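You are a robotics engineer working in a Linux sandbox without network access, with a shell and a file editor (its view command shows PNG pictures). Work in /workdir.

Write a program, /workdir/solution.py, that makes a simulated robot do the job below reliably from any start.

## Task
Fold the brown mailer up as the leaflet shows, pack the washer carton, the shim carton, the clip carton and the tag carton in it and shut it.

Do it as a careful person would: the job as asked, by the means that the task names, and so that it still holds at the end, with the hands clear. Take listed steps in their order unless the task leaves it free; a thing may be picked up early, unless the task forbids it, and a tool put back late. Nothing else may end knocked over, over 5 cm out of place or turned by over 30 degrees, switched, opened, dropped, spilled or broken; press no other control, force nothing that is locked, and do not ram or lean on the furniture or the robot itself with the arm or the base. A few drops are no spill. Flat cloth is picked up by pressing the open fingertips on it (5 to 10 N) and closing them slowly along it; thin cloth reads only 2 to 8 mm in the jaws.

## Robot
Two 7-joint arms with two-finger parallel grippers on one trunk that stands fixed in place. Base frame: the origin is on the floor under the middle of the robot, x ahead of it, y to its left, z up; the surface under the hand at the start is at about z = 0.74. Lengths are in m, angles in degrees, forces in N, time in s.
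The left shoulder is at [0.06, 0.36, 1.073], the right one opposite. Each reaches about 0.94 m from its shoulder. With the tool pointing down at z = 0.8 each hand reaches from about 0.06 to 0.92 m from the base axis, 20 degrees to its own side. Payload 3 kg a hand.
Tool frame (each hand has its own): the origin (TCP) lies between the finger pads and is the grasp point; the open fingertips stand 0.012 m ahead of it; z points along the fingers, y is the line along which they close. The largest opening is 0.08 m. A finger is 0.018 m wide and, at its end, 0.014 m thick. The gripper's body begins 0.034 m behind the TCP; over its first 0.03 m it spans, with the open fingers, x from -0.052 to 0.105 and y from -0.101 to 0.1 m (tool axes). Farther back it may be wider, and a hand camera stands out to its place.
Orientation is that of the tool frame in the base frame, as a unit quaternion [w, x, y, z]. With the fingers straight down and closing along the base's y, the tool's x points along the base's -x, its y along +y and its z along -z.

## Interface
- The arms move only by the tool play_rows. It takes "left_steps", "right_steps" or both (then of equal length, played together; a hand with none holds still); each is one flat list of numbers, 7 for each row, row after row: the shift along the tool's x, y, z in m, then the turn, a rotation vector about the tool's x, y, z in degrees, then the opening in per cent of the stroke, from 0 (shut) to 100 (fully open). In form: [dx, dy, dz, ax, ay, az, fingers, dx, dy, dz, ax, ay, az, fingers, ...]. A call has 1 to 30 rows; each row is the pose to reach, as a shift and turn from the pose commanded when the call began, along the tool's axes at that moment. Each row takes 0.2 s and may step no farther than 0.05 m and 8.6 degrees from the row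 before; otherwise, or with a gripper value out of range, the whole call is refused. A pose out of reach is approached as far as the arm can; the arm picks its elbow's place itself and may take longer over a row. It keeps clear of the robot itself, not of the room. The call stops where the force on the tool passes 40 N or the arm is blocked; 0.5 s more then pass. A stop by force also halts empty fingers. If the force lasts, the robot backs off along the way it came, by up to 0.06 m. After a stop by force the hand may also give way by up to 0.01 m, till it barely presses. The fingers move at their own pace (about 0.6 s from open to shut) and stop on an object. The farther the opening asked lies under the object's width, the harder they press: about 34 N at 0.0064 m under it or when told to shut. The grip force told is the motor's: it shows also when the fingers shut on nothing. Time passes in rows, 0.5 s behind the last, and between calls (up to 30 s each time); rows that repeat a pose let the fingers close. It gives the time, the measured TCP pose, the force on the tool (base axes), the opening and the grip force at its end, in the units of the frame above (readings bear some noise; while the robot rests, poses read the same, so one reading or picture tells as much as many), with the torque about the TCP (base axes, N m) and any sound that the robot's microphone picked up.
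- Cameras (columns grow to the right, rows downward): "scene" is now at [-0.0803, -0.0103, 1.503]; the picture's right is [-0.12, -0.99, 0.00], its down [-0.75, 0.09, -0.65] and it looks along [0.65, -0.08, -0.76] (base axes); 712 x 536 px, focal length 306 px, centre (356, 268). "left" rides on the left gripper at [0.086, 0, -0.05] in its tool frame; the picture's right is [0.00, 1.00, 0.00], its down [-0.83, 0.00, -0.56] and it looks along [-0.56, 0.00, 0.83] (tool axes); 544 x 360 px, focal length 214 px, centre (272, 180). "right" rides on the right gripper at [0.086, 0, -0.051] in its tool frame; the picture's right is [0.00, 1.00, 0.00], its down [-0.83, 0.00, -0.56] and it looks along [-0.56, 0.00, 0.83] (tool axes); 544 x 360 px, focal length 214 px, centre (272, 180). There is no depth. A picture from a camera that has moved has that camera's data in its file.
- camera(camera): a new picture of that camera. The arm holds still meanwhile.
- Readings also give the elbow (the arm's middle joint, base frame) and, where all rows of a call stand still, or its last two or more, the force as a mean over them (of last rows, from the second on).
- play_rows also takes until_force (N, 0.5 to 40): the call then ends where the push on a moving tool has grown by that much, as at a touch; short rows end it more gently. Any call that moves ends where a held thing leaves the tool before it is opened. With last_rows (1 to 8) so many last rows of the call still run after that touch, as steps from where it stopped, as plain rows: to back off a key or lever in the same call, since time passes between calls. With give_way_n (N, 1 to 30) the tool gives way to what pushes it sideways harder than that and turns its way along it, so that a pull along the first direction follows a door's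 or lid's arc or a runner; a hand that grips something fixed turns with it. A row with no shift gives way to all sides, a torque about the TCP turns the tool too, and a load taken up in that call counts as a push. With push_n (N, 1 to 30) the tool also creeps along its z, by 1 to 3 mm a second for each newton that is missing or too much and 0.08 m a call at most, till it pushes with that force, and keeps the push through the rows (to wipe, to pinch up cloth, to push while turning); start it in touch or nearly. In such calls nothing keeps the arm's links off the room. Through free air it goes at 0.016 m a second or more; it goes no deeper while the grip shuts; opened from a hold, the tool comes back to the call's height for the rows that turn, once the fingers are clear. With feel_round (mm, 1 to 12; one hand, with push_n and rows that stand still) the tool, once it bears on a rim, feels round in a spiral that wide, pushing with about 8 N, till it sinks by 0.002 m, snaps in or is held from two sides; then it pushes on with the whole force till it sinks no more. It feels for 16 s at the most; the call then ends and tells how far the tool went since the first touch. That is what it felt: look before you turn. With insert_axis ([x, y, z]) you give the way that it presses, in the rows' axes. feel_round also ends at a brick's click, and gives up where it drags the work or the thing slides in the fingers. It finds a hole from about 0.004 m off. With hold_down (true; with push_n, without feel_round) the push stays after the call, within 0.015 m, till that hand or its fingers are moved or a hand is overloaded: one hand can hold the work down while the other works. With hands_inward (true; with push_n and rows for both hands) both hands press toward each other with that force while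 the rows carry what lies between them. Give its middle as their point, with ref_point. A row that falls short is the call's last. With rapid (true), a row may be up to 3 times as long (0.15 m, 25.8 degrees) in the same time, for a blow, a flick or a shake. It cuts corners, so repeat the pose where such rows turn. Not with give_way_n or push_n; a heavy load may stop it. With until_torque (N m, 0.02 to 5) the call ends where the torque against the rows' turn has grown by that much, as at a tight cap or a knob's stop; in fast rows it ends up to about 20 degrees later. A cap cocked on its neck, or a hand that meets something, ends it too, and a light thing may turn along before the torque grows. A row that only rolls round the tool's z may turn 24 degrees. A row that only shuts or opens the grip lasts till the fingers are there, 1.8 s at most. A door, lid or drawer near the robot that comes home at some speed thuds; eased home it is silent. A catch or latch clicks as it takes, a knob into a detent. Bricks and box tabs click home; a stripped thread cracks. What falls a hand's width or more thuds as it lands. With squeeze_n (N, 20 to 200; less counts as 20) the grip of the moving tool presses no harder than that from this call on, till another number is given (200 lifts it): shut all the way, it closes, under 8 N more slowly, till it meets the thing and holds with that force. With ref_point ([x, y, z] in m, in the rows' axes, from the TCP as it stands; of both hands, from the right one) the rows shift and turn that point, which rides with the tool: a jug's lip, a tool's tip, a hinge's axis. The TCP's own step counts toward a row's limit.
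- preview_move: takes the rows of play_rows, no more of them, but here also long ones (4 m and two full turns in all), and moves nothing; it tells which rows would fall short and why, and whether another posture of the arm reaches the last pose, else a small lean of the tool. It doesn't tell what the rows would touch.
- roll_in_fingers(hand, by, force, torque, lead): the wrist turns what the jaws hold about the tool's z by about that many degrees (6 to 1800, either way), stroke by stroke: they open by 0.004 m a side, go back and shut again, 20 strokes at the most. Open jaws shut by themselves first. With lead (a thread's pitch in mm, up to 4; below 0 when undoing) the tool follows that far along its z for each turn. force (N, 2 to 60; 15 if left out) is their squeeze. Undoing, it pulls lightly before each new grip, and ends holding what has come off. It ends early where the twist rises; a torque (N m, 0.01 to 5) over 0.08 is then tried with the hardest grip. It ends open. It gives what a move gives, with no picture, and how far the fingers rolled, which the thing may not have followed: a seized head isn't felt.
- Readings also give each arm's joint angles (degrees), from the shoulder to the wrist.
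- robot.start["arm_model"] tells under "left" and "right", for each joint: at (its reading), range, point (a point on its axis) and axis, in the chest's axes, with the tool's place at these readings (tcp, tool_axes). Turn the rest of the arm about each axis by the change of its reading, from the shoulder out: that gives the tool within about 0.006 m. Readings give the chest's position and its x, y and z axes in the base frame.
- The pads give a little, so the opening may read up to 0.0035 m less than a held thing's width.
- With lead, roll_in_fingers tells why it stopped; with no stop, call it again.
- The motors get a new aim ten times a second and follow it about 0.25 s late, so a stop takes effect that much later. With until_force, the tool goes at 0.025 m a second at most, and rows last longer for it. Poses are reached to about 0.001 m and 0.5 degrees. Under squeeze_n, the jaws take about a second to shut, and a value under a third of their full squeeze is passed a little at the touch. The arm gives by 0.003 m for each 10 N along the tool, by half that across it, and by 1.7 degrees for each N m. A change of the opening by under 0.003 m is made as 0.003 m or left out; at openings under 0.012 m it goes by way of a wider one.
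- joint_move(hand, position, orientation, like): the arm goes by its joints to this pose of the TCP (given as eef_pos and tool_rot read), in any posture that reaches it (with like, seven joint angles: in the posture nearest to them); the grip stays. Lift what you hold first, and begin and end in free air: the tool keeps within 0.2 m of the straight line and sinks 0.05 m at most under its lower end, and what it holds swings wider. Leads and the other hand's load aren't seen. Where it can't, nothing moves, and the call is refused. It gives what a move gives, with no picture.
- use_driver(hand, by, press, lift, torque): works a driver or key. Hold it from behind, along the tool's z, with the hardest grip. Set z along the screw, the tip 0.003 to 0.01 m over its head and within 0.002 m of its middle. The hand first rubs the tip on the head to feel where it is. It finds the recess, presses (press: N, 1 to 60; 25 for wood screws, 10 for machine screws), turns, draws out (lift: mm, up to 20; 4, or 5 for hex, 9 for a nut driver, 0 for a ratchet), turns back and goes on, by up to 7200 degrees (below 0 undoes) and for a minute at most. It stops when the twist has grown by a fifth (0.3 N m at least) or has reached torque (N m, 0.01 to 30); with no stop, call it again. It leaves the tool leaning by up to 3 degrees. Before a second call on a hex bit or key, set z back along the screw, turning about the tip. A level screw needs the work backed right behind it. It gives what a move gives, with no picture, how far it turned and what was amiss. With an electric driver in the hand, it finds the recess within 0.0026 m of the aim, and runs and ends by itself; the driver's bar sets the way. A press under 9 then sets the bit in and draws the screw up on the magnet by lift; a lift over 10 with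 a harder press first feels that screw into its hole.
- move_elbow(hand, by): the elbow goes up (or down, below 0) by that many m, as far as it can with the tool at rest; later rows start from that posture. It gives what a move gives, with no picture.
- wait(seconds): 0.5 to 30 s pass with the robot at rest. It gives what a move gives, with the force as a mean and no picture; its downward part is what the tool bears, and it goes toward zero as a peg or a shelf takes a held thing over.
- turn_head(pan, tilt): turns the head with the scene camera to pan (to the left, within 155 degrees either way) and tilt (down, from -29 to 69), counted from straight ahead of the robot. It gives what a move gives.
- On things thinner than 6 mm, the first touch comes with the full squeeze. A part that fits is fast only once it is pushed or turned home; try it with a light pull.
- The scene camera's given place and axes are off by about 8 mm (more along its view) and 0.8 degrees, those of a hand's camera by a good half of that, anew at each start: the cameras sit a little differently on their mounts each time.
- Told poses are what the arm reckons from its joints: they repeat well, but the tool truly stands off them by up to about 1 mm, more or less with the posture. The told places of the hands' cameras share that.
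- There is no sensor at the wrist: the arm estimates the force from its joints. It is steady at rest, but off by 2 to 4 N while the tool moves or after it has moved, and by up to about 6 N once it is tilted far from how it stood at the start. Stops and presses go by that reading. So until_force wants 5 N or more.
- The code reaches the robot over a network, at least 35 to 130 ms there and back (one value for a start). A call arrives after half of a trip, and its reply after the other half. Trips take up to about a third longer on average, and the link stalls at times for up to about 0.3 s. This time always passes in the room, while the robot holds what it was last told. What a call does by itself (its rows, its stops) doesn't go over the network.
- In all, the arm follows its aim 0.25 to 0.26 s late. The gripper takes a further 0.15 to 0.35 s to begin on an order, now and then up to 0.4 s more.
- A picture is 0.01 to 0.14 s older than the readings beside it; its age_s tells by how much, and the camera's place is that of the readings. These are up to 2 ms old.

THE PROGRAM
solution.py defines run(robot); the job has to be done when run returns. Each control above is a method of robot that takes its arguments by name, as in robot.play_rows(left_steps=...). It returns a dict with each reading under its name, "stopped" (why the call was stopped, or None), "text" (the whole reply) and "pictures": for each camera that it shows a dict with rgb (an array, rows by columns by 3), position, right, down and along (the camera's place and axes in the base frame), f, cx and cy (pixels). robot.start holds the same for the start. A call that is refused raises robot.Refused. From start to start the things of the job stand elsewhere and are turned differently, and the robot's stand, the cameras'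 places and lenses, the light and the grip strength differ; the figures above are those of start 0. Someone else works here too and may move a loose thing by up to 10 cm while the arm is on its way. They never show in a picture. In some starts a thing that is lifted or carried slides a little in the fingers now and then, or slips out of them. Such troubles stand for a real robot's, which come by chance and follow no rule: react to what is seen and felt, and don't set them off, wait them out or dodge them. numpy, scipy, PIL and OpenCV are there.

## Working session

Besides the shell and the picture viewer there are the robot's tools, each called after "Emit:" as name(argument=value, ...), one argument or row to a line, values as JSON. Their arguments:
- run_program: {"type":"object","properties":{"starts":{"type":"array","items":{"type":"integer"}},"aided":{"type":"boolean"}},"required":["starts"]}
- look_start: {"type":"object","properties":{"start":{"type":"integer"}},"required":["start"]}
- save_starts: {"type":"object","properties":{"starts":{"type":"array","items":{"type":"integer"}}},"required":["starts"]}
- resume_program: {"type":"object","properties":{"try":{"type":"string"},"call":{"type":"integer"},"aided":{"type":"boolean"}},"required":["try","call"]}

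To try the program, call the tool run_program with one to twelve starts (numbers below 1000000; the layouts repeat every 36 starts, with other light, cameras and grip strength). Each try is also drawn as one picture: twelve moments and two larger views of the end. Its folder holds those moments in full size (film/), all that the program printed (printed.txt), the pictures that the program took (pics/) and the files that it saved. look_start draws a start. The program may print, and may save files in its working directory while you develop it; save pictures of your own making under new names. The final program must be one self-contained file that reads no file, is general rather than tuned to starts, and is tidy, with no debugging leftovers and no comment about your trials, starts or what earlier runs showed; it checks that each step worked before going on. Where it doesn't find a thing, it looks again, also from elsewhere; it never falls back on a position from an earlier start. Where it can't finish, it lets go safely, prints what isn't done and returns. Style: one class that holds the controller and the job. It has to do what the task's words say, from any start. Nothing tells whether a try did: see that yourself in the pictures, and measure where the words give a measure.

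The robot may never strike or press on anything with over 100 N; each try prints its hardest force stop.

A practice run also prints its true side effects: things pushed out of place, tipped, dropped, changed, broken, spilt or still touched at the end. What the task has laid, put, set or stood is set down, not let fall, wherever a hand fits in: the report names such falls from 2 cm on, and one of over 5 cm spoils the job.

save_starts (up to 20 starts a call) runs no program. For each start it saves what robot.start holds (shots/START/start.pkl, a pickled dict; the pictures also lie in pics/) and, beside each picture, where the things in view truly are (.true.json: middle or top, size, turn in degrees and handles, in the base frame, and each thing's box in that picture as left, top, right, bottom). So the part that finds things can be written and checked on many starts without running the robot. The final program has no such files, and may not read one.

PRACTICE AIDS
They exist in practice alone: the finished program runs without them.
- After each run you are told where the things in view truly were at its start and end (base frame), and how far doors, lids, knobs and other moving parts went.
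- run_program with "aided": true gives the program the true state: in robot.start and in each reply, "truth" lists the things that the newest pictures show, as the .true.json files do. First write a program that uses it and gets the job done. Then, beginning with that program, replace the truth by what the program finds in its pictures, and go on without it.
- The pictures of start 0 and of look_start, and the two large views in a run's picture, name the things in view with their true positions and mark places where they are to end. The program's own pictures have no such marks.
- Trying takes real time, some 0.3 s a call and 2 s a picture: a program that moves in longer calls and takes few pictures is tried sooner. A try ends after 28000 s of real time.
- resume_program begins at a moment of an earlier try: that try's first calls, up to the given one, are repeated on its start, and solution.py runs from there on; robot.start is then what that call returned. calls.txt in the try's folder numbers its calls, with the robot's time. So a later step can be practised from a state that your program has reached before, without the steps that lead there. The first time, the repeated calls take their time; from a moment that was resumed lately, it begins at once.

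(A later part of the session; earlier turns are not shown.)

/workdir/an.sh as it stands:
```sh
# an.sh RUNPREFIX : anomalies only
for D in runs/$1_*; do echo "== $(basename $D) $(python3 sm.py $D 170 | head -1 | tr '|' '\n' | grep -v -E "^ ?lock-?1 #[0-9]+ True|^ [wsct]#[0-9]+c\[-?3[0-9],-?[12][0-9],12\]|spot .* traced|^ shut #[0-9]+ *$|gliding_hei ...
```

Emit:
run_program(
  starts=[203,204,205,206,207,208,209,210,211,212,213,214],
  aided=true,
)

```text
start 203: the program ran to its end; ended at 932 s after 491 calls; force stops 0; side effects: none; picture: runs/110_start203/film.png
truly, at the start (base frame, m): brown mailer middle [0.6, 0.075, 0.741], turned -39.0 degrees; washer carton middle [0.534, 0.381, 0.749], turned -160.0 degrees; brown mailer inside top [0.603, 0.078, 0.743], turned -39.0 degrees; shim carton middle [0.784, 0.385, 0.749], turned -105.0 degrees; clip carton middle [0.507, -0.142, 0.749], turned -82.0 degrees; tag carton middle [0.605, -0.186, 0.749], turned 12.0 degrees; brown mailer left inner wall middle [0.445, 0.199, 0.741], turned to -0.0 degrees (shut 90.0, open 0.0); brown mailer left back ear middle [0.561, 0.221, 0.741], turned to 0.0 degrees (shut 90.0, open 0.0); brown mailer left wall top middle [0.471, 0.178, 0.741], turned to -0.0 degrees (shut 90.0, open 0.0); brown mailer left outer wall middle [0.499, 0.156, 0.741], turned to -0.0 degrees (shut 90.0, open 0.0); brown mailer left lid wing middle [0.626, 0.285, 0.741], turned to 0.0 degrees (shut 90.0, open 0.0); knurled nut middle [0.588, -0.315, 0.749], turned -90.0 degrees; brown mailer right front ear middle [0.639, -0.07, 0.741], turned to -0.0 degrees (shut 90.0, open 0.0); brown mailer left front ear middle [0.45, 0.081, 0.741], turned to -0.0 degrees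 (shut 90.0, open 0.0); brown mailer back wall middle [0.657, 0.146, 0.741], turned to -0.0 degrees (shut 90.0, open 0.0); clamp strap middle [0.663, -0.35, 0.746], turned -90.0 degrees
truly, at the end (base frame, m): thick washer middle [0.588, -0.385, 0.744], turned -90.0 degrees; knurled nut middle [0.588, -0.315, 0.749], turned -90.0 degrees; die holder middle [0.543, -0.56, 0.749], turned -90.0 degrees; brown mailer left wall top middle [0.556, 0.168, 0.805], turned to 86.5 degrees (shut 90.0, open 0.0); brown mailer left outer wall middle [0.556, 0.171, 0.773], turned to 89.6 degrees (shut 90.0, open 0.0); brown mailer left inner wall middle [0.556, 0.164, 0.774], turned to 92.8 degrees (shut 90.0, open 0.0); brown mailer left lid wing middle [0.556, 0.155, 0.779], turned to 100.3 degrees (shut 90.0, open 0.0); clamp strap middle [0.663, -0.35, 0.746], turned -90.0 degrees; brown mailer front wall middle [0.493, 0.074, 0.773], turned to 89.7 degrees (shut 90.0, open 0.0); brown mailer lid middle [0.553, 0.072, 0.802], turned to 91.5 degrees (shut 90.0, open 0.0)
truly, parts that move: brown mailer left inner wall turns from 90 (shut) to 0 (open) degrees: -0 at the start, -0 to 119.2 on the way, 92.8 at the end; brown mailer left back ear turns from 90 (shut) to 0 (open) degrees: 0 at the start, -38.4 to 153.9 on the way, 89.5 at the end; brown mailer left wall top turns from 90 (shut) to 0 (open) degrees: -0 at the start, -0 to 99.4 on the way, 86.5 at the end; brown mailer left outer wall turns from 90 (shut) to 0 (open) degrees: -0 at the start, -0.7 to 90.4 on the way, 89.6 at the end; brown mailer left lid wing turns from 90 (shut) to 0 (open) degrees: 0 at the start, 0 to 169.8 on the way, 100.3 at the end; brown mailer right front ear turns from 90 (shut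) to 0 (open) degrees: -0 at the start, -0 to 151.7 on the way, 89.5 at the end; brown mailer left front ear turns from 90 (shut) to 0 (open) degrees: -0 at the start, -0 to 154 on the way, 89.5 at the end; brown mailer back wall turns from 90 (shut) to 0 (open) degrees: -0 at the start, -4.8 to 118.9 on the way, 90.6 at the end

start 204: the program ran to its end; ended at 886 s after 451 calls; force stops 0; side effects: none; picture: runs/110_start204/film.png
truly, at the start (base frame, m): brown mailer middle [0.584, 0.023, 0.741], turned -96.0 degrees; washer carton middle [0.776, 0.284, 0.749], turned -120.0 degrees; brown mailer inside top [0.588, 0.023, 0.743], turned -96.0 degrees; shim carton middle [0.516, 0.339, 0.749], turned -71.0 degrees; clip carton middle [0.459, -0.188, 0.749], turned 147.0 degrees; tag carton middle [0.723, -0.21, 0.749], turned 169.0 degrees; brown mailer left inner wall middle [0.603, 0.222, 0.741], turned to 0.0 degrees (shut 90.0, open 0.0); brown mailer left wall top middle [0.599, 0.187, 0.741], turned to 0.0 degrees (shut 90.0, open 0.0); brown mailer left outer wall middle [0.596, 0.153, 0.741], turned to -0.0 degrees (shut 90.0, open 0.0); brown mailer left front ear middle [0.506, 0.152, 0.741], turned to -0.0 degrees (shut 90.0, open 0.0); brown mailer left back ear middle [0.684, 0.135, 0.741], turned to 0.0 degrees (shut 90.0, open 0.0); brown mailer right wall top middle [0.568, -0.141, 0.741], turned to 0.0 degrees (shut 90.0, open 0.0); brown mailer right outer wall middle [0.571, -0.106, 0.741], turned to -0.0 degrees (shut 90.0, open 0.0); brown mailer right inner wall middle [0.564, -0.175, 0.741], turned to 0.0 degrees (shut 90.0, open 0.0); brown mailer right front ear middle [0.483, -0.089, 0.741], turned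 to -0.0 degrees (shut 90.0, open 0.0); brown mailer right back ear middle [0.661, -0.106, 0.741], turned to 0.0 degrees (shut 90.0, open 0.0)
truly, at the end (base frame, m): knurled nut middle [0.538, -0.365, 0.749], turned -90.0 degrees; thick washer middle [0.538, -0.435, 0.744], turned -90.0 degrees; clamp strap middle [0.613, -0.4, 0.746], turned -90.0 degrees; die holder middle [0.493, -0.61, 0.749], turned -90.0 degrees; brown mailer left wall top middle [0.495, 0.121, 0.805], turned to 86.5 degrees (shut 90.0, open 0.0); brown mailer left outer wall middle [0.495, 0.125, 0.773], turned to 89.6 degrees (shut 90.0, open 0.0); brown mailer left inner wall middle [0.495, 0.117, 0.774], turned to 92.9 degrees (shut 90.0, open 0.0); brown mailer left lid wing middle [0.496, 0.109, 0.779], turned to 99.4 degrees (shut 90.0, open 0.0); brown mailer right wall top middle [0.496, -0.069, 0.805], turned to 89.0 degrees (shut 90.0, open 0.0); tee bolt middle [0.698, -0.435, 0.776], turned -90.0 degrees; heel block middle [0.698, -0.37, 0.75], turned -90.0 degrees; brown mailer right outer wall middle [0.496, -0.073, 0.773], turned to 89.6 degrees (shut 90.0, open 0.0); slotted bolster middle [0.639, -0.61, 0.76], turned -90.0 degrees; brown mailer right inner wall middle [0.496, -0.065, 0.774], turned to 90.4 degrees (shut 90.0, open 0.0)
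truly, parts that move: brown mailer left inner wall turns from 90 (shut) to 0 (open) degrees: 0 at the start, 0 to 114.8 on the way, 92.9 at the end; brown mailer left wall top turns from 90 (shut) to 0 (open) degrees: 0 at the start, 0 to 99.3 on the way, 86.5 at the end; brown mailer left outer wall turns from 90 (shut) to 0 (open) degrees: -0 at the start, -0.6 to 90.4 on the way, 89.6 at the end; brown mailer left front ear turns from 90 (shut) to 0 (open) degrees: -0 at the start, -0 to 152.1 on the way, 89.5 at the end; brown mailer left back ear turns from 90 (shut) to 0 (open) degrees: 0 at the start, -37.4 to 151.2 on the way, 89.5 at the end; brown mailer right wall top turns from 90 (shut) to 0 (open) degrees: 0 at the start, 0 to 99 on the way, 89 at the end; brown mailer right outer wall turns from 90 (shut) to 0 (open) degrees: -0 at the start, -0 to 90.4 on the way, 89.6 at the end; brown mailer right inner wall turns from 90 (shut) to 0 (open) degrees: 0 at the start, 0 to 112.2 on the way, 90.4 at the end

start 205: the program ran to its end; ended at 929 s after 476 calls; force stops 0; side effects: none; picture: runs/110_start205/film.png
truly, at the start (base frame, m): brown mailer middle [0.572, -0.023, 0.741], turned -81.0 degrees; washer carton middle [0.752, 0.216, 0.749], turned 18.0 degrees; brown mailer inside top [0.576, -0.022, 0.743], turned -81.0 degrees; shim carton middle [0.579, 0.316, 0.749], turned 144.0 degrees; clip carton middle [0.708, -0.303, 0.749], turned -82.0 degrees; tag carton middle [0.514, -0.381, 0.749], turned -162.0 degrees; brown mailer left back ear middle [0.642, 0.111, 0.741], turned to 0.0 degrees (shut 90.0, open 0.0); brown mailer left inner wall middle [0.542, 0.174, 0.741], turned to 0.0 degrees (shut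 90.0, open 0.0); brown mailer left wall top middle [0.547, 0.14, 0.741], turned to 0.0 degrees (shut 90.0, open 0.0); brown mailer left outer wall middle [0.552, 0.106, 0.741], turned to -0.0 degrees (shut 90.0, open 0.0); brown mailer left lid wing middle [0.733, 0.114, 0.741], turned to 0.0 degrees (shut 90.0, open 0.0); brown mailer right inner wall middle [0.603, -0.219, 0.741], turned to 0.0 degrees (shut 90.0, open 0.0); knurled nut middle [0.588, -0.415, 0.749], turned -90.0 degrees; brown mailer right front ear middle [0.503, -0.156, 0.741], turned to -0.0 degrees (shut 90.0, open 0.0); brown mailer right wall top middle [0.598, -0.186, 0.741], turned to 0.0 degrees (shut 90.0, open 0.0); brown mailer right outer wall middle [0.593, -0.151, 0.741], turned to -0.0 degrees (shut 90.0, open 0.0)
truly, at the end (base frame, m): knurled nut middle [0.588, -0.415, 0.749], turned -90.0 degrees; thick washer middle [0.588, -0.485, 0.744], turned -90.0 degrees; clamp strap middle [0.663, -0.45, 0.746], turned -90.0 degrees; brown mailer left wall top middle [0.545, 0.098, 0.805], turned to 88.0 degrees (shut 90.0, open 0.0); brown mailer right wall top middle [0.547, -0.092, 0.805], turned to 88.4 degrees (shut 90.0, open 0.0); die holder middle [0.543, -0.66, 0.749], turned -90.0 degrees; brown mailer left outer wall middle [0.545, 0.101, 0.773], turned to 89.6 degrees (shut 90.0, open 0.0); brown mailer left inner wall middle [0.545, 0.094, 0.774], turned to 91.3 degrees (shut 90.0, open 0.0); brown mailer right outer wall middle [0.547, -0.096, 0.773], turned to 89.6 degrees (shut 90.0, open 0.0); brown mailer left lid wing middle [0.547, 0.086, 0.78], turned to 100.0 degrees (shut 90.0, open 0.0); brown mailer right inner wall middle [0.547, -0.088, 0.774], turned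 to 90.9 degrees (shut 90.0, open 0.0)
truly, parts that move: brown mailer left back ear turns from 90 (shut) to 0 (open) degrees: 0 at the start, -38.5 to 152.8 on the way, 89.5 at the end; brown mailer left inner wall turns from 90 (shut) to 0 (open) degrees: 0 at the start, 0 to 111.3 on the way, 91.3 at the end; brown mailer left wall top turns from 90 (shut) to 0 (open) degrees: 0 at the start, 0 to 99.1 on the way, 88 at the end; brown mailer left outer wall turns from 90 (shut) to 0 (open) degrees: -0 at the start, -0.5 to 90.4 on the way, 89.6 at the end; brown mailer left lid wing turns from 90 (shut) to 0 (open) degrees: 0 at the start, 0 to 169.6 on the way, 100 at the end; brown mailer right inner wall turns from 90 (shut) to 0 (open) degrees: 0 at the start, 0 to 111.9 on the way, 90.9 at the end; brown mailer right front ear turns from 90 (shut) to 0 (open) degrees: -0 at the start, -0 to 152.6 on the way, 89.5 at the end; brown mailer right wall top turns from 90 (shut) to 0 (open) degrees: 0 at the start, 0 to 99.2 on the way, 88.4 at the end

start 206: the program ran to its end; ended at 995 s after 526 calls; force stops 1, the hardest at 40 N; side effects: none; picture: runs/110_start206/film.png
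truly, at the start (base frame, m): brown mailer middle [0.504, 0.07, 0.741], turned -55.0 degrees; washer carton middle [0.517, 0.354, 0.749], turned 26.0 degrees; brown mailer inside top [0.507, 0.072, 0.743], turned -55.0 degrees; shim carton middle [0.65, 0.313, 0.749], turned -147.0 degrees; clip carton middle [0.745, -0.228, 0.749], turned -52.0 degrees; tag carton middle [0.476, -0.269, 0.749], turned -178.0 degrees; brown mailer right inner wall middle [0.617, -0.094, 0.741], turned to 0.0 degrees (shut 90.0, open 0.0); brown mailer right wall top middle [0.597, -0.066, 0.741], turned to 0.0 degrees (shut 90.0, open 0.0); brown mailer right outer wall middle [0.578, -0.037, 0.741], turned to -0.0 degrees (shut 90.0, open 0.0); brown mailer right front ear middle [0.499, -0.081, 0.741], turned to -0.0 degrees (shut 90.0, open 0.0); brown mailer right back ear middle [0.646, 0.021, 0.741], turned to 0.0 degrees (shut 90.0, open 0.0); heel block middle [0.648, -0.37, 0.75], turned -90.0 degrees; brown mailer left back ear middle [0.508, 0.22, 0.741], turned to 0.0 degrees (shut 90.0, open 0.0); brown mailer left lid wing middle [0.589, 0.263, 0.741], turned to 0.0 degrees (shut 90.0, open 0.0); brown mailer left outer wall middle [0.43, 0.177, 0.741], turned to -0.0 degrees (shut 90.0, open 0.0); brown mailer left wall top middle [0.41, 0.205, 0.741], turned to 0.0 degrees (shut 90.0, open 0.0)
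truly, at the end (base frame, m): knurled nut middle [0.488, -0.365, 0.749], turned -90.0 degrees; thick washer middle [0.488, -0.435, 0.744], turned -90.0 degrees; clamp strap middle [0.563, -0.4, 0.746], turned -90.0 degrees; brown mailer left wall top middle [0.452, 0.135, 0.805], turned to 86.0 degrees (shut 90.0, open 0.0); die holder middle [0.443, -0.61, 0.749], turned -90.0 degrees; brown mailer left outer wall middle [0.452, 0.138, 0.773], turned to 89.6 degrees (shut 90.0, open 0.0); brown mailer left inner wall middle [0.452, 0.131, 0.774], turned to 93.3 degrees (shut 90.0, open 0.0); brown mailer left lid wing middle [0.453, 0.123, 0.78], turned to 100.1 degrees (shut 90.0, open 0.0); tee bolt middle [0.648, -0.435, 0.776], turned -90.0 degrees; heel block middle [0.648, -0.37, 0.75], turned -90.0 degrees; slotted bolster middle [0.589, -0.61, 0.76], turned -90.0 degrees; brown mailer right wall top middle [0.45, -0.055, 0.805], turned to 88.7 degrees (shut 90.0, open 0.0); brown mailer lid middle [0.452, 0.04, 0.803], turned to 91.3 degrees (shut 90.0, open 0.0); brown mailer right outer wall middle [0.45, -0.059, 0.773], turned to 89.6 degrees (shut 90.0, open 0.0)
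truly, parts that move: brown mailer right inner wall turns from 90 (shut) to 0 (open) degrees: 0 at the start, 0 to 119.4 on the way, 90.7 at the end; brown mailer right wall top turns from 90 (shut) to 0 (open) degrees: 0 at the start, 0 to 99.3 on the way, 88.7 at the end; brown mailer right outer wall turns from 90 (shut) to 0 (open) degrees: -0 at the start, -0 to 90.4 on the way, 89.6 at the end; brown mailer right front ear turns from 90 (shut) to 0 (open) degrees: -0 at the start, -0 to 152.9 on the way, 89.5 at the end; brown mailer right back ear turns from 90 (shut) to 0 (open) degrees: 0 at the start, -67.2 to 154 on the way, 89.5 at the end; brown mailer left back ear turns from 90 (shut) to 0 (open) degrees: 0 at the start, -38.3 to 148.9 on the way, 89.5 at the end; brown mailer left lid wing turns from 90 (shut) to 0 (open) degrees: 0 at the start, 0 to 169.8 on the way, 100.1 at the end; brown mailer left outer wall turns from 90 (shut) to 0 (open) degrees: -0 at the start, -0.6 to 90.4 on the way, 89.6 at the end

start 207: the program ran to its end; ended at 943 s after 517 calls; force stops 0; side effects: none; picture: runs/110_start207/film.png
truly, at the start (base frame, m): brown mailer middle [0.479, 0.005, 0.741], turned -97.0 degrees; washer carton middle [0.428, 0.274, 0.749], turned 67.0 degrees; brown mailer inside top [0.483, 0.005, 0.743], turned -97.0 degrees; shim carton middle [0.64, 0.198, 0.749], turned 5.0 degrees; clip carton middle [0.438, -0.313, 0.749], turned -136.0 degrees; tag carton middle [0.613, -0.329, 0.749], turned 90.0 degrees; heel block middle [0.648, -0.42, 0.75], turned -90.0 degrees; knurled nut middle [0.488, -0.415, 0.749], turned -90.0 degrees; clamp strap middle [0.563, -0.45, 0.746], turned -90.0 degrees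; tee bolt middle [0.648, -0.485, 0.776], turned -90.0 degrees; brown mailer right inner wall middle [0.454, -0.192, 0.741], turned to 0.0 degrees (shut 90.0, open 0.0); thick washer middle [0.488, -0.485, 0.744], turned -90.0 degrees; brown mailer right back ear middle [0.552, -0.126, 0.741], turned to 0.0 degrees (shut 90.0, open 0.0); brown mailer right wall top middle [0.458, -0.158, 0.741], turned to 0.0 degrees (shut 90.0, open 0.0); brown mailer right lid wing middle [0.644, -0.127, 0.741], turned to 0.0 degrees (shut 90.0, open 0.0); brown mailer left inner wall middle [0.505, 0.203, 0.741], turned to 0.0 degrees (shut 90.0, open 0.0)
truly, at the end (base frame, m): knurled nut middle [0.488, -0.415, 0.749], turned -90.0 degrees; thick washer middle [0.488, -0.485, 0.744], turned -90.0 degrees; clamp strap middle [0.563, -0.45, 0.746], turned -90.0 degrees; brown mailer left wall top middle [0.442, 0.098, 0.805], turned to 87.6 degrees (shut 90.0, open 0.0); brown mailer right wall top middle [0.455, -0.092, 0.805], turned to 88.4 degrees (shut 90.0, open 0.0); tee bolt middle [0.648, -0.485, 0.776], turned -90.0 degrees; heel block middle [0.648, -0.42, 0.75], turned -90.0 degrees; die holder middle [0.443, -0.66, 0.749], turned -90.0 degrees; brown mailer left outer wall middle [0.442, 0.101, 0.773], turned to 89.6 degrees (shut 90.0, open 0.0); brown mailer left inner wall middle [0.442, 0.094, 0.774], turned to 91.7 degrees (shut 90.0, open 0.0); brown mailer right outer wall middle [0.455, -0.095, 0.773], turned to 89.6 degrees (shut 90.0, open 0.0); brown mailer left lid wing middle [0.444, 0.085, 0.78], turned to 100.7 degrees (shut 90.0, open 0.0); brown mailer right inner wall middle [0.455, -0.088, 0.774], turned to 90.9 degrees (shut 90.0, open 0.0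); brown mailer right lid wing middle [0.455, -0.08, 0.78], turned to 100.0 degrees (shut 90.0, open 0.0); slotted bolster middle [0.589, -0.66, 0.76], turned -90.0 degrees
truly, parts that move: brown mailer right inner wall turns from 90 (shut) to 0 (open) degrees: 0 at the start, 0 to 114.8 on the way, 90.9 at the end; brown mailer right back ear turns from 90 (shut) to 0 (open) degrees: 0 at the start, -63.7 to 152.2 on the way, 89.5 at the end; brown mailer right wall top turns from 90 (shut) to 0 (open) degrees: 0 at the start, 0 to 99 on the way, 88.4 at the end; brown mailer right lid wing turns from 90 (shut) to 0 (open) degrees: 0 at the start, -9 to 169.3 on the way, 100 at the end; brown mailer left inner wall turns from 90 (shut) to 0 (open) degrees: 0 at the start, 0 to 119.1 on the way, 91.7 at the end; brown mailer right outer wall turns from 90 (shut) to 0 (open) degrees: -0 at the start, -1.2 to 90.4 on the way, 89.6 at the end; brown mailer left wall top turns from 90 (shut) to 0 (open) degrees: 0 at the start, 0 to 99.3 on the way, 87.6 at the end; brown mailer front wall turns from 90 (shut) to 0 (open) degrees: 0 at the start, 0 to 123.4 on the way, 89.7 at the end

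start 208: the program ran to its end; ended at 941 s after 527 calls; force stops 0; side effects: none; picture: runs/110_start208/film.png
truly, at the start (base frame, m): brown mailer middle [0.528, -0.017, 0.741], turned -87.0 degrees; washer carton middle [0.741, 0.211, 0.749], turned 147.0 degrees; brown mailer inside top [0.532, -0.017, 0.743], turned -87.0 degrees; shim carton middle [0.512, 0.3, 0.749], turned 126.0 degrees; clip carton middle [0.502, -0.303, 0.749], turned 147.0 degrees; tag carton middle [0.697, -0.223, 0.749], turned -175.0 degrees; brown mailer left inner wall middle [0.518, 0.181, 0.741], turned to 0.0 degrees (shut 90.0, open 0.0); brown mailer left wall top middle [0.52, 0.147, 0.741], turned to 0.0 degrees (shut 90.0, open 0.0); brown mailer left back ear middle [0.611, 0.108, 0.741], turned to 0.0 degrees (shut 90.0, open 0.0); brown mailer left outer wall middle [0.521, 0.112, 0.741], turned to -0.0 degrees (shut 90.0, open 0.0); brown mailer right inner wall middle [0.538, -0.216, 0.741], turned to 0.0 degrees (shut 90.0, open 0.0); brown mailer right wall top middle [0.536, -0.182, 0.741], turned to 0.0 degrees (shut 90.0, open 0.0); brown mailer left lid wing middle [0.702, 0.102, 0.741], turned to 0.0 degrees (shut 90.0, open 0.0); brown mailer right front ear middle [0.445, -0.143, 0.741], turned to -0.0 degrees (shut 90.0, open 0.0); brown mailer right outer wall middle [0.535, -0.147, 0.741], turned to -0.0 degrees (shut 90.0, open 0.0); knurled nut middle [0.538, -0.415, 0.749], turned -90.0 degrees
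truly, at the end (base frame, m): knurled nut middle [0.538, -0.415, 0.749], turned -90.0 degrees; thick washer middle [0.538, -0.485, 0.744], turned -90.0 degrees; clamp strap middle [0.613, -0.45, 0.746], turned -90.0 degrees; brown mailer left wall top middle [0.492, 0.099, 0.805], turned to 87.8 degrees (shut 90.0, open 0.0); brown mailer right wall top middle [0.493, -0.091, 0.805], turned to 87.7 degrees (shut 90.0, open 0.0); die holder middle [0.493, -0.66, 0.749], turned -90.0 degrees; brown mailer left outer wall middle [0.492, 0.102, 0.773], turned to 89.6 degrees (shut 90.0, open 0.0); brown mailer left inner wall middle [0.492, 0.095, 0.774], turned to 91.5 degrees (shut 90.0, open 0.0); brown mailer right outer wall middle [0.493, -0.095, 0.773], turned to 89.6 degrees (shut 90.0, open 0.0); brown mailer left lid wing middle [0.493, 0.087, 0.78], turned to 100.4 degrees (shut 90.0, open 0.0); brown mailer right inner wall middle [0.493, -0.088, 0.774], turned to 91.6 degrees (shut 90.0, open 0.0); brown mailer right lid wing middle [0.494, -0.08, 0.779], turned to 98.5 degrees (shut 90.0, open 0.0); tee bolt middle [0.698, -0.485, 0.776], turned -90.0 degrees; heel block middle [0.698, -0.42, 0.75], turned -90.0 degrees
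truly, parts that move: brown mailer left inner wall turns from 90 (shut) to 0 (open) degrees: 0 at the start, 0 to 113.5 on the way, 91.5 at the end; brown mailer left wall top turns from 90 (shut) to 0 (open) degrees: 0 at the start, 0 to 99.3 on the way, 87.8 at the end; brown mailer left back ear turns from 90 (shut) to 0 (open) degrees: 0 at the start, -36.9 to 152.8 on the way, 89.5 at the end; brown mailer left outer wall turns from 90 (shut) to 0 (open) degrees: -0 at the start, -0.5 to 90.4 on the way, 89.6 at the end; brown mailer right inner wall turns from 90 (shut) to 0 (open) degrees: 0 at the start, 0 to 111.1 on the way, 91.6 at the end; brown mailer right wall top turns from 90 (shut) to 0 (open) degrees: 0 at the start, 0 to 99.2 on the way, 87.7 at the end; brown mailer left lid wing turns from 90 (shut) to 0 (open) degrees: 0 at the start, 0 to 169.6 on the way, 100.4 at the end; brown mailer right front ear turns from 90 (shut) to 0 (open) degrees: -0 at the start, -0 to 155.2 on the way, 89.5 at the end

start 209: the program ran to its end; ended at 811 s after 436 calls; force stops 0; side effects: none; picture: runs/110_start209/film.png
truly, at the start (base frame, m): brown mailer middle [0.493, -0.096, 0.741], turned -89.0 degrees; washer carton middle [0.396, 0.183, 0.749], turned -150.0 degrees; brown mailer inside top [0.497, -0.096, 0.743], turned -89.0 degrees; shim carton middle [0.454, 0.273, 0.749], turned -65.0 degrees; clip carton middle [0.659, -0.284, 0.749], turned -18.0 degrees; tag carton middle [0.672, -0.363, 0.749], turned 54.0 degrees; brown mailer left inner wall middle [0.489, 0.103, 0.741], turned to 0.0 degrees (shut 90.0, open 0.0); brown mailer left wall top middle [0.49, 0.069, 0.741], turned to 0.0 degrees (shut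 90.0, open 0.0); brown mailer left back ear middle [0.58, 0.027, 0.741], turned to 0.0 degrees (shut 90.0, open 0.0); brown mailer left outer wall middle [0.49, 0.034, 0.741], turned to -0.0 degrees (shut 90.0, open 0.0); brown mailer right back ear middle [0.585, -0.215, 0.741], turned to 0.0 degrees (shut 90.0, open 0.0); brown mailer right inner wall middle [0.498, -0.295, 0.741], turned to 0.0 degrees (shut 90.0, open 0.0); brown mailer right wall top middle [0.497, -0.261, 0.741], turned to 0.0 degrees (shut 90.0, open 0.0); brown mailer right outer wall middle [0.496, -0.226, 0.741], turned to -0.0 degrees (shut 90.0, open 0.0); brown mailer left lid wing middle [0.671, 0.018, 0.741], turned to 0.0 degrees (shut 90.0, open 0.0); brown mailer right lid wing middle [0.676, -0.203, 0.741], turned to 0.0 degrees (shut 90.0, open 0.0)
truly, at the end (base frame, m): knurled nut middle [0.488, -0.465, 0.749], turned -90.0 degrees; thick washer middle [0.488, -0.535, 0.744], turned -90.0 degrees; brown mailer right wall top middle [0.448, -0.15, 0.805], turned to 88.8 degrees (shut 90.0, open 0.0); clamp strap middle [0.563, -0.5, 0.746], turned -90.0 degrees; brown mailer right outer wall middle [0.448, -0.154, 0.773], turned to 89.6 degrees (shut 90.0, open 0.0); brown mailer right inner wall middle [0.448, -0.147, 0.774], turned to 90.5 degrees (shut 90.0, open 0.0); brown mailer right lid wing middle [0.448, -0.139, 0.779], turned to 98.7 degrees (shut 90.0, open 0.0); heel block middle [0.648, -0.47, 0.75], turned -90.0 degrees; tee bolt middle [0.648, -0.535, 0.776], turned -90.0 degrees; brown mailer lid middle [0.446, -0.055, 0.802], turned to 91.5 degrees (shut 90.0, open 0.0); die holder middle [0.443, -0.71, 0.749], turned -90.0 degrees; brown mailer left wall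 top middle [0.443, 0.04, 0.805], turned to 87.3 degrees (shut 90.0, open 0.0); brown mailer front wall middle [0.386, -0.057, 0.773], turned to 89.8 degrees (shut 90.0, open 0.0)
truly, parts that move: brown mailer left inner wall turns from 90 (shut) to 0 (open) degrees: 0 at the start, -0.1 to 119.5 on the way, 92.1 at the end; brown mailer left wall top turns from 90 (shut) to 0 (open) degrees: 0 at the start, -0.1 to 99.3 on the way, 87.3 at the end; brown mailer left back ear turns from 90 (shut) to 0 (open) degrees: 0 at the start, -33.4 to 151.5 on the way, 89.5 at the end; brown mailer left outer wall turns from 90 (shut) to 0 (open) degrees: -0 at the start, -0.6 to 90.4 on the way, 89.6 at the end; brown mailer right back ear turns from 90 (shut) to 0 (open) degrees: 0 at the start, -62 to 150.3 on the way, 89.5 at the end; brown mailer right inner wall turns from 90 (shut) to 0 (open) degrees: 0 at the start, 0 to 116.4 on the way, 90.5 at the end; brown mailer right wall top turns from 90 (shut) to 0 (open) degrees: 0 at the start, 0 to 98.4 on the way, 88.8 at the end; brown mailer right outer wall turns from 90 (shut) to 0 (open) degrees: -0 at the start, -1.3 to 90.4 on the way, 89.6 at the end

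start 210: the program ran to its end; ended at 869 s after 470 calls; force stops 1, the hardest at 40 N; side effects: none; picture: runs/110_start210/film.png
truly, at the start (base frame, m): brown mailer middle [0.569, 0.063, 0.741], turned -67.0 degrees; washer carton middle [0.489, 0.339, 0.749], turned 161.0 degrees; brown mailer inside top [0.572, 0.064, 0.743], turned -67.0 degrees; shim carton middle [0.75, 0.295, 0.749], turned -109.0 degrees; clip carton middle [0.516, -0.238, 0.749], turned -165.0 degrees; tag carton middle [0.77, -0.266, 0.749], turned -141.0 degrees; brown mailer left inner wall middle [0.492, 0.247, 0.741], turned to 0.0 degrees (shut 90.0, open 0.0); brown mailer left wall top middle [0.505, 0.215, 0.741], turned to 0.0 degrees (shut 90.0, open 0.0); brown mailer left outer wall middle [0.519, 0.183, 0.741], turned to -0.0 degrees (shut 90.0, open 0.0); brown mailer left back ear middle [0.605, 0.209, 0.741], turned to 0.0 degrees (shut 90.0, open 0.0); brown mailer left front ear middle [0.44, 0.141, 0.741], turned to -0.0 degrees (shut 90.0, open 0.0); brown mailer right front ear middle [0.533, -0.083, 0.741], turned to -0.0 degrees (shut 90.0, open 0.0); brown mailer right inner wall middle [0.645, -0.121, 0.741], turned to 0.0 degrees (shut 90.0, open 0.0); brown mailer right wall top middle [0.632, -0.089, 0.741], turned to 0.0 degrees (shut 90.0, open 0.0); knurled nut middle [0.588, -0.365, 0.749], turned -90.0 degrees; brown mailer left lid wing middle [0.693, 0.234, 0.741], turned to 0.0 degrees (shut 90.0, open 0.0)
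truly, at the end (base frame, m): knurled nut middle [0.588, -0.365, 0.749], turned -90.0 degrees; thick washer middle [0.588, -0.435, 0.744], turned -90.0 degrees; brown mailer left wall top middle [0.546, 0.132, 0.805], turned to 84.9 degrees (shut 90.0, open 0.0); die holder middle [0.543, -0.61, 0.749], turned -90.0 degrees; clamp strap middle [0.663, -0.4, 0.746], turned -90.0 degrees; brown mailer left outer wall middle [0.546, 0.135, 0.773], turned to 89.6 degrees (shut 90.0, open 0.0); brown mailer left inner wall middle [0.546, 0.128, 0.774], turned to 94.4 degrees (shut 90.0, open 0.0); brown mailer left lid wing middle [0.547, 0.12, 0.78], turned to 99.6 degrees (shut 90.0, open 0.0)
truly, parts that move: brown mailer left inner wall turns from 90 (shut) to 0 (open) degrees: 0 at the start, 0 to 118.9 on the way, 94.4 at the end; brown mailer left wall top turns from 90 (shut) to 0 (open) degrees: 0 at the start, 0 to 99.2 on the way, 84.9 at the end; brown mailer left outer wall turns from 90 (shut) to 0 (open) degrees: -0 at the start, -0 to 90.4 on the way, 89.6 at the end; brown mailer left back ear turns from 90 (shut) to 0 (open) degrees: 0 at the start, -38.3 to 155.7 on the way, 89.5 at the end; brown mailer left front ear turns from 90 (shut) to 0 (open) degrees: -0 at the start, -0 to 155.3 on the way, 89.5 at the end; brown mailer right front ear turns from 90 (shut) to 0 (open) degrees: -0 at the start, -0 to 152.7 on the way, 89.5 at the end; brown mailer right inner wall turns from 90 (shut) to 0 (open) degrees: 0 at the start, 0 to 115.5 on the way, 92.1 at the end; brown mailer right wall top turns from 90 (shut) to 0 (open) degrees: 0 at the start, 0 to 99 on the way, 87.2 at the end

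start 211: the program ran to its end; ended at 845 s after 465 calls; force stops 0; side effects: none; picture: runs/110_start211/film.png
truly, at the start (base frame, m): brown mailer middle [0.507, -0.014, 0.741], turned -67.0 degrees; washer carton middle [0.59, 0.32, 0.749], turned 15.0 degrees; brown mailer inside top [0.511, -0.012, 0.743], turned -67.0 degrees; shim carton middle [0.677, 0.303, 0.749], turned -126.0 degrees; clip carton middle [0.755, -0.124, 0.749], turned -135.0 degrees; tag carton middle [0.67, -0.287, 0.749], turned -14.0 degrees; brown mailer left lid wing middle [0.63, 0.158, 0.741], turned to 0.0 degrees (shut 90.0, open 0.0); brown mailer left back ear middle [0.542, 0.133, 0.741], turned to 0.0 degrees (shut 90.0, open 0.0); brown mailer right inner wall middle [0.585, -0.197, 0.741], turned to 0.0 degrees (shut 90.0, open 0.0); brown mailer right wall top middle [0.572, -0.165, 0.741], turned to 0.0 degrees (shut 90.0, open 0.0); brown mailer right outer wall middle [0.558, -0.133, 0.741], turned to -0.0 degrees (shut 90.0, open 0.0); brown mailer left inner wall middle [0.43, 0.17, 0.741], turned to 0.0 degrees (shut 90.0, open 0.0); brown mailer right back ear middle [0.637, -0.09, 0.741], turned to 0.0 degrees (shut 90.0, open 0.0); brown mailer left wall top middle [0.443, 0.138, 0.741], turned to 0.0 degrees (shut 90.0, open 0.0); brown mailer right front ear middle [0.473, -0.16, 0.741], turned to -0.0 degrees (shut 90.0, open 0.0); brown mailer left outer wall middle [0.457, 0.106, 0.741], turned to -0.0 degrees (shut 90.0, open 0.0)
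truly, at the end (base frame, m): knurled nut middle [0.488, -0.365, 0.749], turned -90.0 degrees; thick washer middle [0.488, -0.435, 0.744], turned -90.0 degrees; clamp strap middle [0.563, -0.4, 0.746], turned -90.0 degrees; die holder middle [0.443, -0.61, 0.749], turned -90.0 degrees; brown mailer left wall top middle [0.446, 0.126, 0.805], turned to 87.9 degrees (shut 90.0, open 0.0); brown mailer left outer wall middle [0.446, 0.129, 0.773], turned to 89.6 degrees (shut 90.0, open 0.0); tee bolt middle [0.648, -0.435, 0.776], turned -90.0 degrees; brown mailer left inner wall middle [0.446, 0.122, 0.774], turned to 91.5 degrees (shut 90.0, open 0.0); brown mailer left lid wing middle [0.447, 0.114, 0.78], turned to 99.4 degrees (shut 90.0, open 0.0); heel block middle [0.648, -0.37, 0.75], turned -90.0 degrees; slotted bolster middle [0.589, -0.61, 0.76], turned -90.0 degrees; brown mailer right wall top middle [0.446, -0.064, 0.805], turned to 88.0 degrees (shut 90.0, open 0.0); brown mailer right outer wall middle [0.446, -0.068, 0.773], turned to 89.6 degrees (shut 90.0, open 0.0); brown mailer right inner wall middle [0.446, -0.061, 0.774], turned to 91.4 degrees (shut 90.0, open 0.0); brown mailer right lid wing middle [0.447, -0.053, 0.78], turned to 98.4 degrees (shut 90.0, open 0.0); brown mailer lid middle [0.447, 0.031, 0.803], turned to 90.9 degrees (shut 90.0, open 0.0)
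truly, parts that move: brown mailer left lid wing turns from 90 (shut) to 0 (open) degrees: 0 at the start, 0 to 168.1 on the way, 99.4 at the end; brown mailer left back ear turns from 90 (shut) to 0 (open) degrees: 0 at the start, -38.3 to 152.8 on the way, 89.5 at the end; brown mailer right inner wall turns from 90 (shut) to 0 (open) degrees: 0 at the start, 0 to 110.3 on the way, 91.4 at the end; brown mailer right wall top turns from 90 (shut) to 0 (open) degrees: 0 at the start, 0 to 99.1 on the way, 88 at the end; brown mailer right outer wall turns from 90 (shut) to 0 (open) degrees: -0 at the start, -0 to 90.4 on the way, 89.6 at the end; brown mailer left inner wall turns from 90 (shut) to 0 (open) degrees: 0 at the start, 0 to 113.1 on the way, 91.5 at the end; brown mailer right back ear turns from 90 (shut) to 0 (open) degrees: 0 at the start, -66.1 to 152.2 on the way, 89.5 at the end; brown mailer left wall top turns from 90 (shut) to 0 (open) degrees: 0 at the start, 0 to 99.4 on the way, 87.9 at the end

start 212: the program ran to its end; ended at 864 s after 467 calls; force stops 0; side effects: none; picture: runs/110_start212/film.png
truly, at the start (base frame, m): brown mailer middle [0.552, -0.06, 0.741], turned -122.0 degrees; washer carton middle [0.678, 0.296, 0.749], turned 62.0 degrees; brown mailer inside top [0.556, -0.062, 0.743], turned -122.0 degrees; shim carton middle [0.707, 0.213, 0.749], turned 153.0 degrees; clip carton middle [0.521, -0.32, 0.749], turned -119.0 degrees; tag carton middle [0.72, -0.339, 0.749], turned 77.0 degrees; brown mailer left front ear middle [0.54, 0.09, 0.741], turned to -0.0 degrees (shut 90.0, open 0.0); brown mailer left inner wall middle [0.657, 0.11, 0.741], turned to 0.0 degrees (shut 90.0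, open 0.0); brown mailer left wall top middle [0.639, 0.08, 0.741], turned to 0.0 degrees (shut 90.0, open 0.0); brown mailer left outer wall middle [0.62, 0.051, 0.741], turned to -0.0 degrees (shut 90.0, open 0.0); brown mailer right inner wall middle [0.448, -0.23, 0.741], turned to 0.0 degrees (shut 90.0, open 0.0); brown mailer front wall middle [0.475, -0.013, 0.741], turned to 0.0 degrees (shut 90.0, open 0.0); brown mailer right wall top middle [0.466, -0.2, 0.741], turned to 0.0 degrees (shut 90.0, open 0.0); knurled nut middle [0.538, -0.415, 0.749], turned -90.0 degrees; brown mailer right back ear middle [0.565, -0.21, 0.741], turned to 0.0 degrees (shut 90.0, open 0.0); brown mailer right outer wall middle [0.484, -0.171, 0.741], turned to -0.0 degrees (shut 90.0, open 0.0)
truly, at the end (base frame, m): knurled nut middle [0.538, -0.415, 0.749], turned -90.0 degrees; thick washer middle [0.538, -0.485, 0.744], turned -90.0 degrees; clamp strap middle [0.613, -0.45, 0.746], turned -90.0 degrees; brown mailer right wall top middle [0.495, -0.098, 0.805], turned to 87.6 degrees (shut 90.0, open 0.0); brown mailer left wall top middle [0.495, 0.093, 0.805], turned to 86.6 degrees (shut 90.0, open 0.0); die holder middle [0.493, -0.66, 0.749], turned -90.0 degrees; brown mailer right outer wall middle [0.495, -0.101, 0.773], turned to 89.6 degrees (shut 90.0, open 0.0); brown mailer left outer wall middle [0.495, 0.096, 0.773], turned to 89.6 degrees (shut 90.0, open 0.0); brown mailer right inner wall middle [0.495, -0.094, 0.774], turned to 91.8 degrees (shut 90.0, open 0.0); brown mailer right lid wing middle [0.496, -0.085, 0.779], turned to 99.6 degrees (shut 90.0, open 0.0); brown mailer left inner wall middle [0.495, 0.089, 0.774], turned to 92.8 degrees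 (shut 90.0, open 0.0); brown mailer left lid wing middle [0.496, 0.081, 0.78], turned to 99.7 degrees (shut 90.0, open 0.0); tee bolt middle [0.698, -0.485, 0.776], turned -90.0 degrees; heel block middle [0.698, -0.42, 0.75], turned -90.0 degrees
truly, parts that move: brown mailer left front ear turns from 90 (shut) to 0 (open) degrees: -0 at the start, -0 to 155.9 on the way, 89.5 at the end; brown mailer left inner wall turns from 90 (shut) to 0 (open) degrees: 0 at the start, 0 to 119.4 on the way, 92.8 at the end; brown mailer left wall top turns from 90 (shut) to 0 (open) degrees: 0 at the start, 0 to 99.4 on the way, 86.6 at the end; brown mailer left outer wall turns from 90 (shut) to 0 (open) degrees: -0 at the start, -0 to 90.4 on the way, 89.6 at the end; brown mailer right inner wall turns from 90 (shut) to 0 (open) degrees: 0 at the start, 0 to 118.1 on the way, 91.8 at the end; brown mailer front wall turns from 90 (shut) to 0 (open) degrees: 0 at the start, 0 to 126.3 on the way, 89.7 at the end; brown mailer right wall top turns from 90 (shut) to 0 (open) degrees: 0 at the start, 0 to 99.2 on the way, 87.6 at the end; brown mailer right back ear turns from 90 (shut) to 0 (open) degrees: 0 at the start, -70.2 to 153.4 on the way, 89.5 at the end

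start 213: the program ran to its end; ended at 936 s after 508 calls; force stops 0; side effects: none; picture: runs/110_start213/film.png
truly, at the start (base frame, m): brown mailer middle [0.562, -0.006, 0.741], turned -94.0 degrees; washer carton middle [0.673, 0.165, 0.749], turned -44.0 degrees; brown mailer inside top [0.566, -0.006, 0.743], turned -94.0 degrees; shim carton middle [0.801, 0.185, 0.749], turned 9.0 degrees; clip carton middle [0.484, -0.295, 0.749], turned 105.0 degrees; tag carton middle [0.739, -0.229, 0.749], turned 7.0 degrees; brown mailer left front ear middle [0.481, 0.121, 0.741], turned to -0.0 degrees (shut 90.0, open 0.0); brown mailer right inner wall middle [0.548, -0.204, 0.741], turned to 0.0 degrees (shut 90.0, open 0.0); brown mailer left wall top middle [0.573, 0.159, 0.741], turned to 0.0 degrees (shut 90.0, open 0.0); brown mailer left inner wall middle [0.575, 0.193, 0.741], turned to 0.0 degrees (shut 90.0, open 0.0); brown mailer left outer wall middle [0.571, 0.124, 0.741], turned to -0.0 degrees (shut 90.0, open 0.0); brown mailer right wall top middle [0.551, -0.17, 0.741], turned to 0.0 degrees (shut 90.0, open 0.0); knurled nut middle [0.538, -0.465, 0.749], turned -90.0 degrees; brown mailer right outer wall middle [0.553, -0.135, 0.741], turned to -0.0 degrees (shut 90.0, open 0.0); brown mailer right back ear middle [0.643, -0.133, 0.741], turned to 0.0 degrees (shut 90.0, open 0.0); brown mailer front wall middle [0.472, 0.001, 0.741], turned to 0.0 degrees (shut 90.0, open 0.0)
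truly, at the end (base frame, m): knurled nut middle [0.538, -0.465, 0.749], turned -90.0 degrees; thick washer middle [0.538, -0.535, 0.744], turned -90.0 degrees; brown mailer right wall top middle [0.494, -0.143, 0.805], turned to 88.0 degrees (shut 90.0, open 0.0); brown mailer right outer wall middle [0.494, -0.146, 0.773], turned to 89.6 degrees (shut 90.0, open 0.0); clamp strap middle [0.613, -0.5, 0.746], turned -90.0 degrees; brown mailer right inner wall middle [0.494, -0.139, 0.774], turned to 91.4 degrees (shut 90.0, open 0.0); brown mailer right lid wing middle [0.495, -0.13, 0.78], turned to 99.4 degrees (shut 90.0, open 0.0); heel block middle [0.698, -0.47, 0.75], turned -90.0 degrees; brown mailer left wall top middle [0.495, 0.048, 0.805], turned to 87.4 degrees (shut 90.0, open 0.0); brown mailer lid middle [0.495, -0.047, 0.803], turned to 91.0 degrees (shut 90.0, open 0.0); die holder middle [0.493, -0.71, 0.749], turned -90.0 degrees; tee bolt middle [0.698, -0.535, 0.776], turned -90.0 degrees
truly, parts that move: brown mailer left front ear turns from 90 (shut) to 0 (open) degrees: -0 at the start, -0 to 153.5 on the way, 89.5 at the end; brown mailer right inner wall turns from 90 (shut) to 0 (open) degrees: 0 at the start, 0 to 118.4 on the way, 91.4 at the end; brown mailer left wall top turns from 90 (shut) to 0 (open) degrees: 0 at the start, 0 to 99.3 on the way, 87.4 at the end; brown mailer left inner wall turns from 90 (shut) to 0 (open) degrees: 0 at the start, 0 to 119.2 on the way, 92 at the end; brown mailer left outer wall turns from 90 (shut) to 0 (open) degrees: -0 at the start, -0 to 90.4 on the way, 89.6 at the end; brown mailer right wall top turns from 90 (shut) to 0 (open) degrees: 0 at the start, 0 to 99.1 on the way, 88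 at the end; brown mailer right outer wall turns from 90 (shut) to 0 (open) degrees: -0 at the start, -0 to 90.4 on the way, 89.6 at the end; brown mailer right back ear turns from 90 (shut) to 0 (open) degrees: 0 at the start, -70.8 to 154.3 on the way, 89.5 at the end

start 214: the program ran to its end; ended at 867 s after 454 calls; force stops 0; side effects: none; picture: runs/110_start214/film.png
truly, at the start (base frame, m): brown mailer middle [0.569, -0.068, 0.741], turned -81.0 degrees; washer carton middle [0.598, 0.258, 0.749], turned -57.0 degrees; brown mailer inside top [0.573, -0.067, 0.743], turned -81.0 degrees; shim carton middle [0.776, 0.22, 0.749], turned 72.0 degrees; clip carton middle [0.495, -0.375, 0.749], turned 31.0 degrees; tag carton middle [0.48, -0.286, 0.749], turned -176.0 degrees; brown mailer left inner wall middle [0.539, 0.129, 0.741], turned to 0.0 degrees (shut 90.0, open 0.0); brown mailer left wall top middle [0.544, 0.095, 0.741], turned to 0.0 degrees (shut 90.0, open 0.0); brown mailer left outer wall middle [0.55, 0.061, 0.741], turned to -0.0 degrees (shut 90.0, open 0.0); brown mailer left back ear middle [0.639, 0.065, 0.741], turned to 0.0 degrees (shut 90.0, open 0.0); brown mailer left front ear middle [0.463, 0.039, 0.741], turned to -0.0 degrees (shut 90.0, open 0.0); brown mailer right front ear middle [0.499, -0.201, 0.741], turned to -0.0 degrees (shut 90.0, open 0.0); brown mailer right inner wall middle [0.599, -0.265, 0.741], turned to 0.0 degrees (shut 90.0, open 0.0); brown mailer right wall top middle [0.594, -0.231, 0.741], turned to 0.0 degrees (shut 90.0, open 0.0); brown mailer left lid wing middle [0.731, 0.068, 0.741], turned to 0.0 degrees (shut 90.0, open 0.0); brown mailer right outer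 wall middle [0.589, -0.196, 0.741], turned to -0.0 degrees (shut 90.0, open 0.0)
truly, at the end (base frame, m): knurled nut middle [0.588, -0.465, 0.749], turned -90.0 degrees; brown mailer right wall top middle [0.542, -0.138, 0.805], turned to 88.0 degrees (shut 90.0, open 0.0); thick washer middle [0.588, -0.535, 0.744], turned -90.0 degrees; brown mailer right outer wall middle [0.542, -0.141, 0.773], turned to 89.6 degrees (shut 90.0, open 0.0); brown mailer right inner wall middle [0.542, -0.134, 0.774], turned to 91.4 degrees (shut 90.0, open 0.0); brown mailer right lid wing middle [0.543, -0.127, 0.779], turned to 97.6 degrees (shut 90.0, open 0.0); clamp strap middle [0.663, -0.5, 0.746], turned -90.0 degrees
truly, parts that move: brown mailer left inner wall turns from 90 (shut) to 0 (open) degrees: 0 at the start, -0.1 to 119.3 on the way, 94.2 at the end; brown mailer left wall top turns from 90 (shut) to 0 (open) degrees: 0 at the start, -0.1 to 99.3 on the way, 85.1 at the end; brown mailer left outer wall turns from 90 (shut) to 0 (open) degrees: -0 at the start, -0 to 90.4 on the way, 89.6 at the end; brown mailer left back ear turns from 90 (shut) to 0 (open) degrees: 0 at the start, -39.2 to 151.8 on the way, 89.5 at the end; brown mailer left front ear turns from 90 (shut) to 0 (open) degrees: -0 at the start, -0 to 153.2 on the way, 89.5 at the end; brown mailer right front ear turns from 90 (shut) to 0 (open) degrees: -0 at the start, -0 to 157.1 on the way, 89.5 at the end; brown mailer right inner wall turns from 90 (shut) to 0 (open) degrees: 0 at the start, 0 to 119 on the way, 91.4 at the end; brown mailer right wall top turns from 90 (shut) to 0 (open) degrees: 0 at the start, 0 to 99.1 on the way, 88 at the end
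```

```bash
cd /workdir; sh an.sh 110; grep -h "  glide" runs/110_*/log.txt | awk '{printf "%s ",$3}'; grep -h -B1 "slide_blank\[" runs/110_*/log.txt | grep locate | awk '{printf "%s ",$2}'
```

```text
== 110_start203  w#269c[-251,-38,9]89 | w#274c[-251,-38,9]89 | w#294c[-248,-26,9]88 | shut #478 llw=100 l=92 rlw=100 tf=88 | The mailer is packed and shut.|
== 110_start204  shut #438 llw=99 l=92 rlw=100 tf=88 | The mailer is packed and shut.|
== 110_start205  shut #463 llw=100 l=91 rlw=98 tf=88 | The mailer is packed and shut.|
== 110_start206  lock1 #198 False rwt=69 |    note #284 lock_side: {'stopped in row 3 (left hand)': 'passed its limit at 40 N'} | Setback: stopped in row 3 (left hand): passed its limit at 40 N ['side_wall', 'lock_side', 'move', 'move'] | 543 #293 recover[]->None hold[1.0, 66.9, 52.0] | m[1, 1, 2] 0 t0 bw=90 fw=90 lfe=90 l=-16 rbe=90 riw=90 row=90 rwt=90 | read wing+ 93/101 | shut #513 llw=100 l=91 rlw=100 tf=88 | The mailer is packed and shut.|
== 110_start207  w#272c[-243,-32,9]88 | w#277c[-243,-32,9]88 | read tuck -9/-0 | read wing+ 9/-1 | shut #504 llw=101 l=91 rlw=100 tf=89 | The mailer is packed and shut.|
== 110_start208  c#325c[262,9,9]-0 | shut #514 llw=100 l=91 rlw=98 tf=88 | The mailer is packed and shut.|
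== 110_start209  shut #423 llw=100 l=92 rlw=99 tf=88 | The mailer is packed and shut.|
== 110_start210     note #157 lock_side: {'stopped in row 1 (right hand)': 'passed its limit at 40 N'} | Setback: stopped in row 1 (right hand): passed its limit at 40 N ['side_wall', 'lock_side', 'move', 'move'] | 296 #166 recover[]->None hold[-1.0, -59.8, 52.0] | m[-1, 1, 2] 0 t0 bw=86 fw=90 lbe=-31 rfe=90 riw=109 | shut #457 llw=100 l=91 rlw=100 tf=89 | The mailer is packed and shut.|
== 110_start211  shut #452 llw=99 l=91 rlw=98 tf=89 | The mailer is packed and shut.|
== 110_start212  shut #454 llw=100 l=91 rlw=100 tf=88 | The mailer is packed and shut.|
== 110_start213  c#299c[396,-22,9]-88 | c#304c[396,-22,9]-88 | shut #495 llw=100 l=91 rlw=99 tf=89 | The mailer is packed and shut.|
== 110_start214  shut #441 llw=100 l=91 rlw=98 tf=88 | The mailer is packed and shut.|
1.1 0.8 1.1 1.2 1.1 1.1 1.2 1.7 1.2 1.3 1.5 1.3 0.5 1.2 1.1 1.3 1.1 1.3 1.4 1.5 1.2 1.0 1.0 1.0 7.2 4.4 4.0 5.2 3.4 4.2 3.6 5.1 3.5 1.8 3.6 4.4 
```

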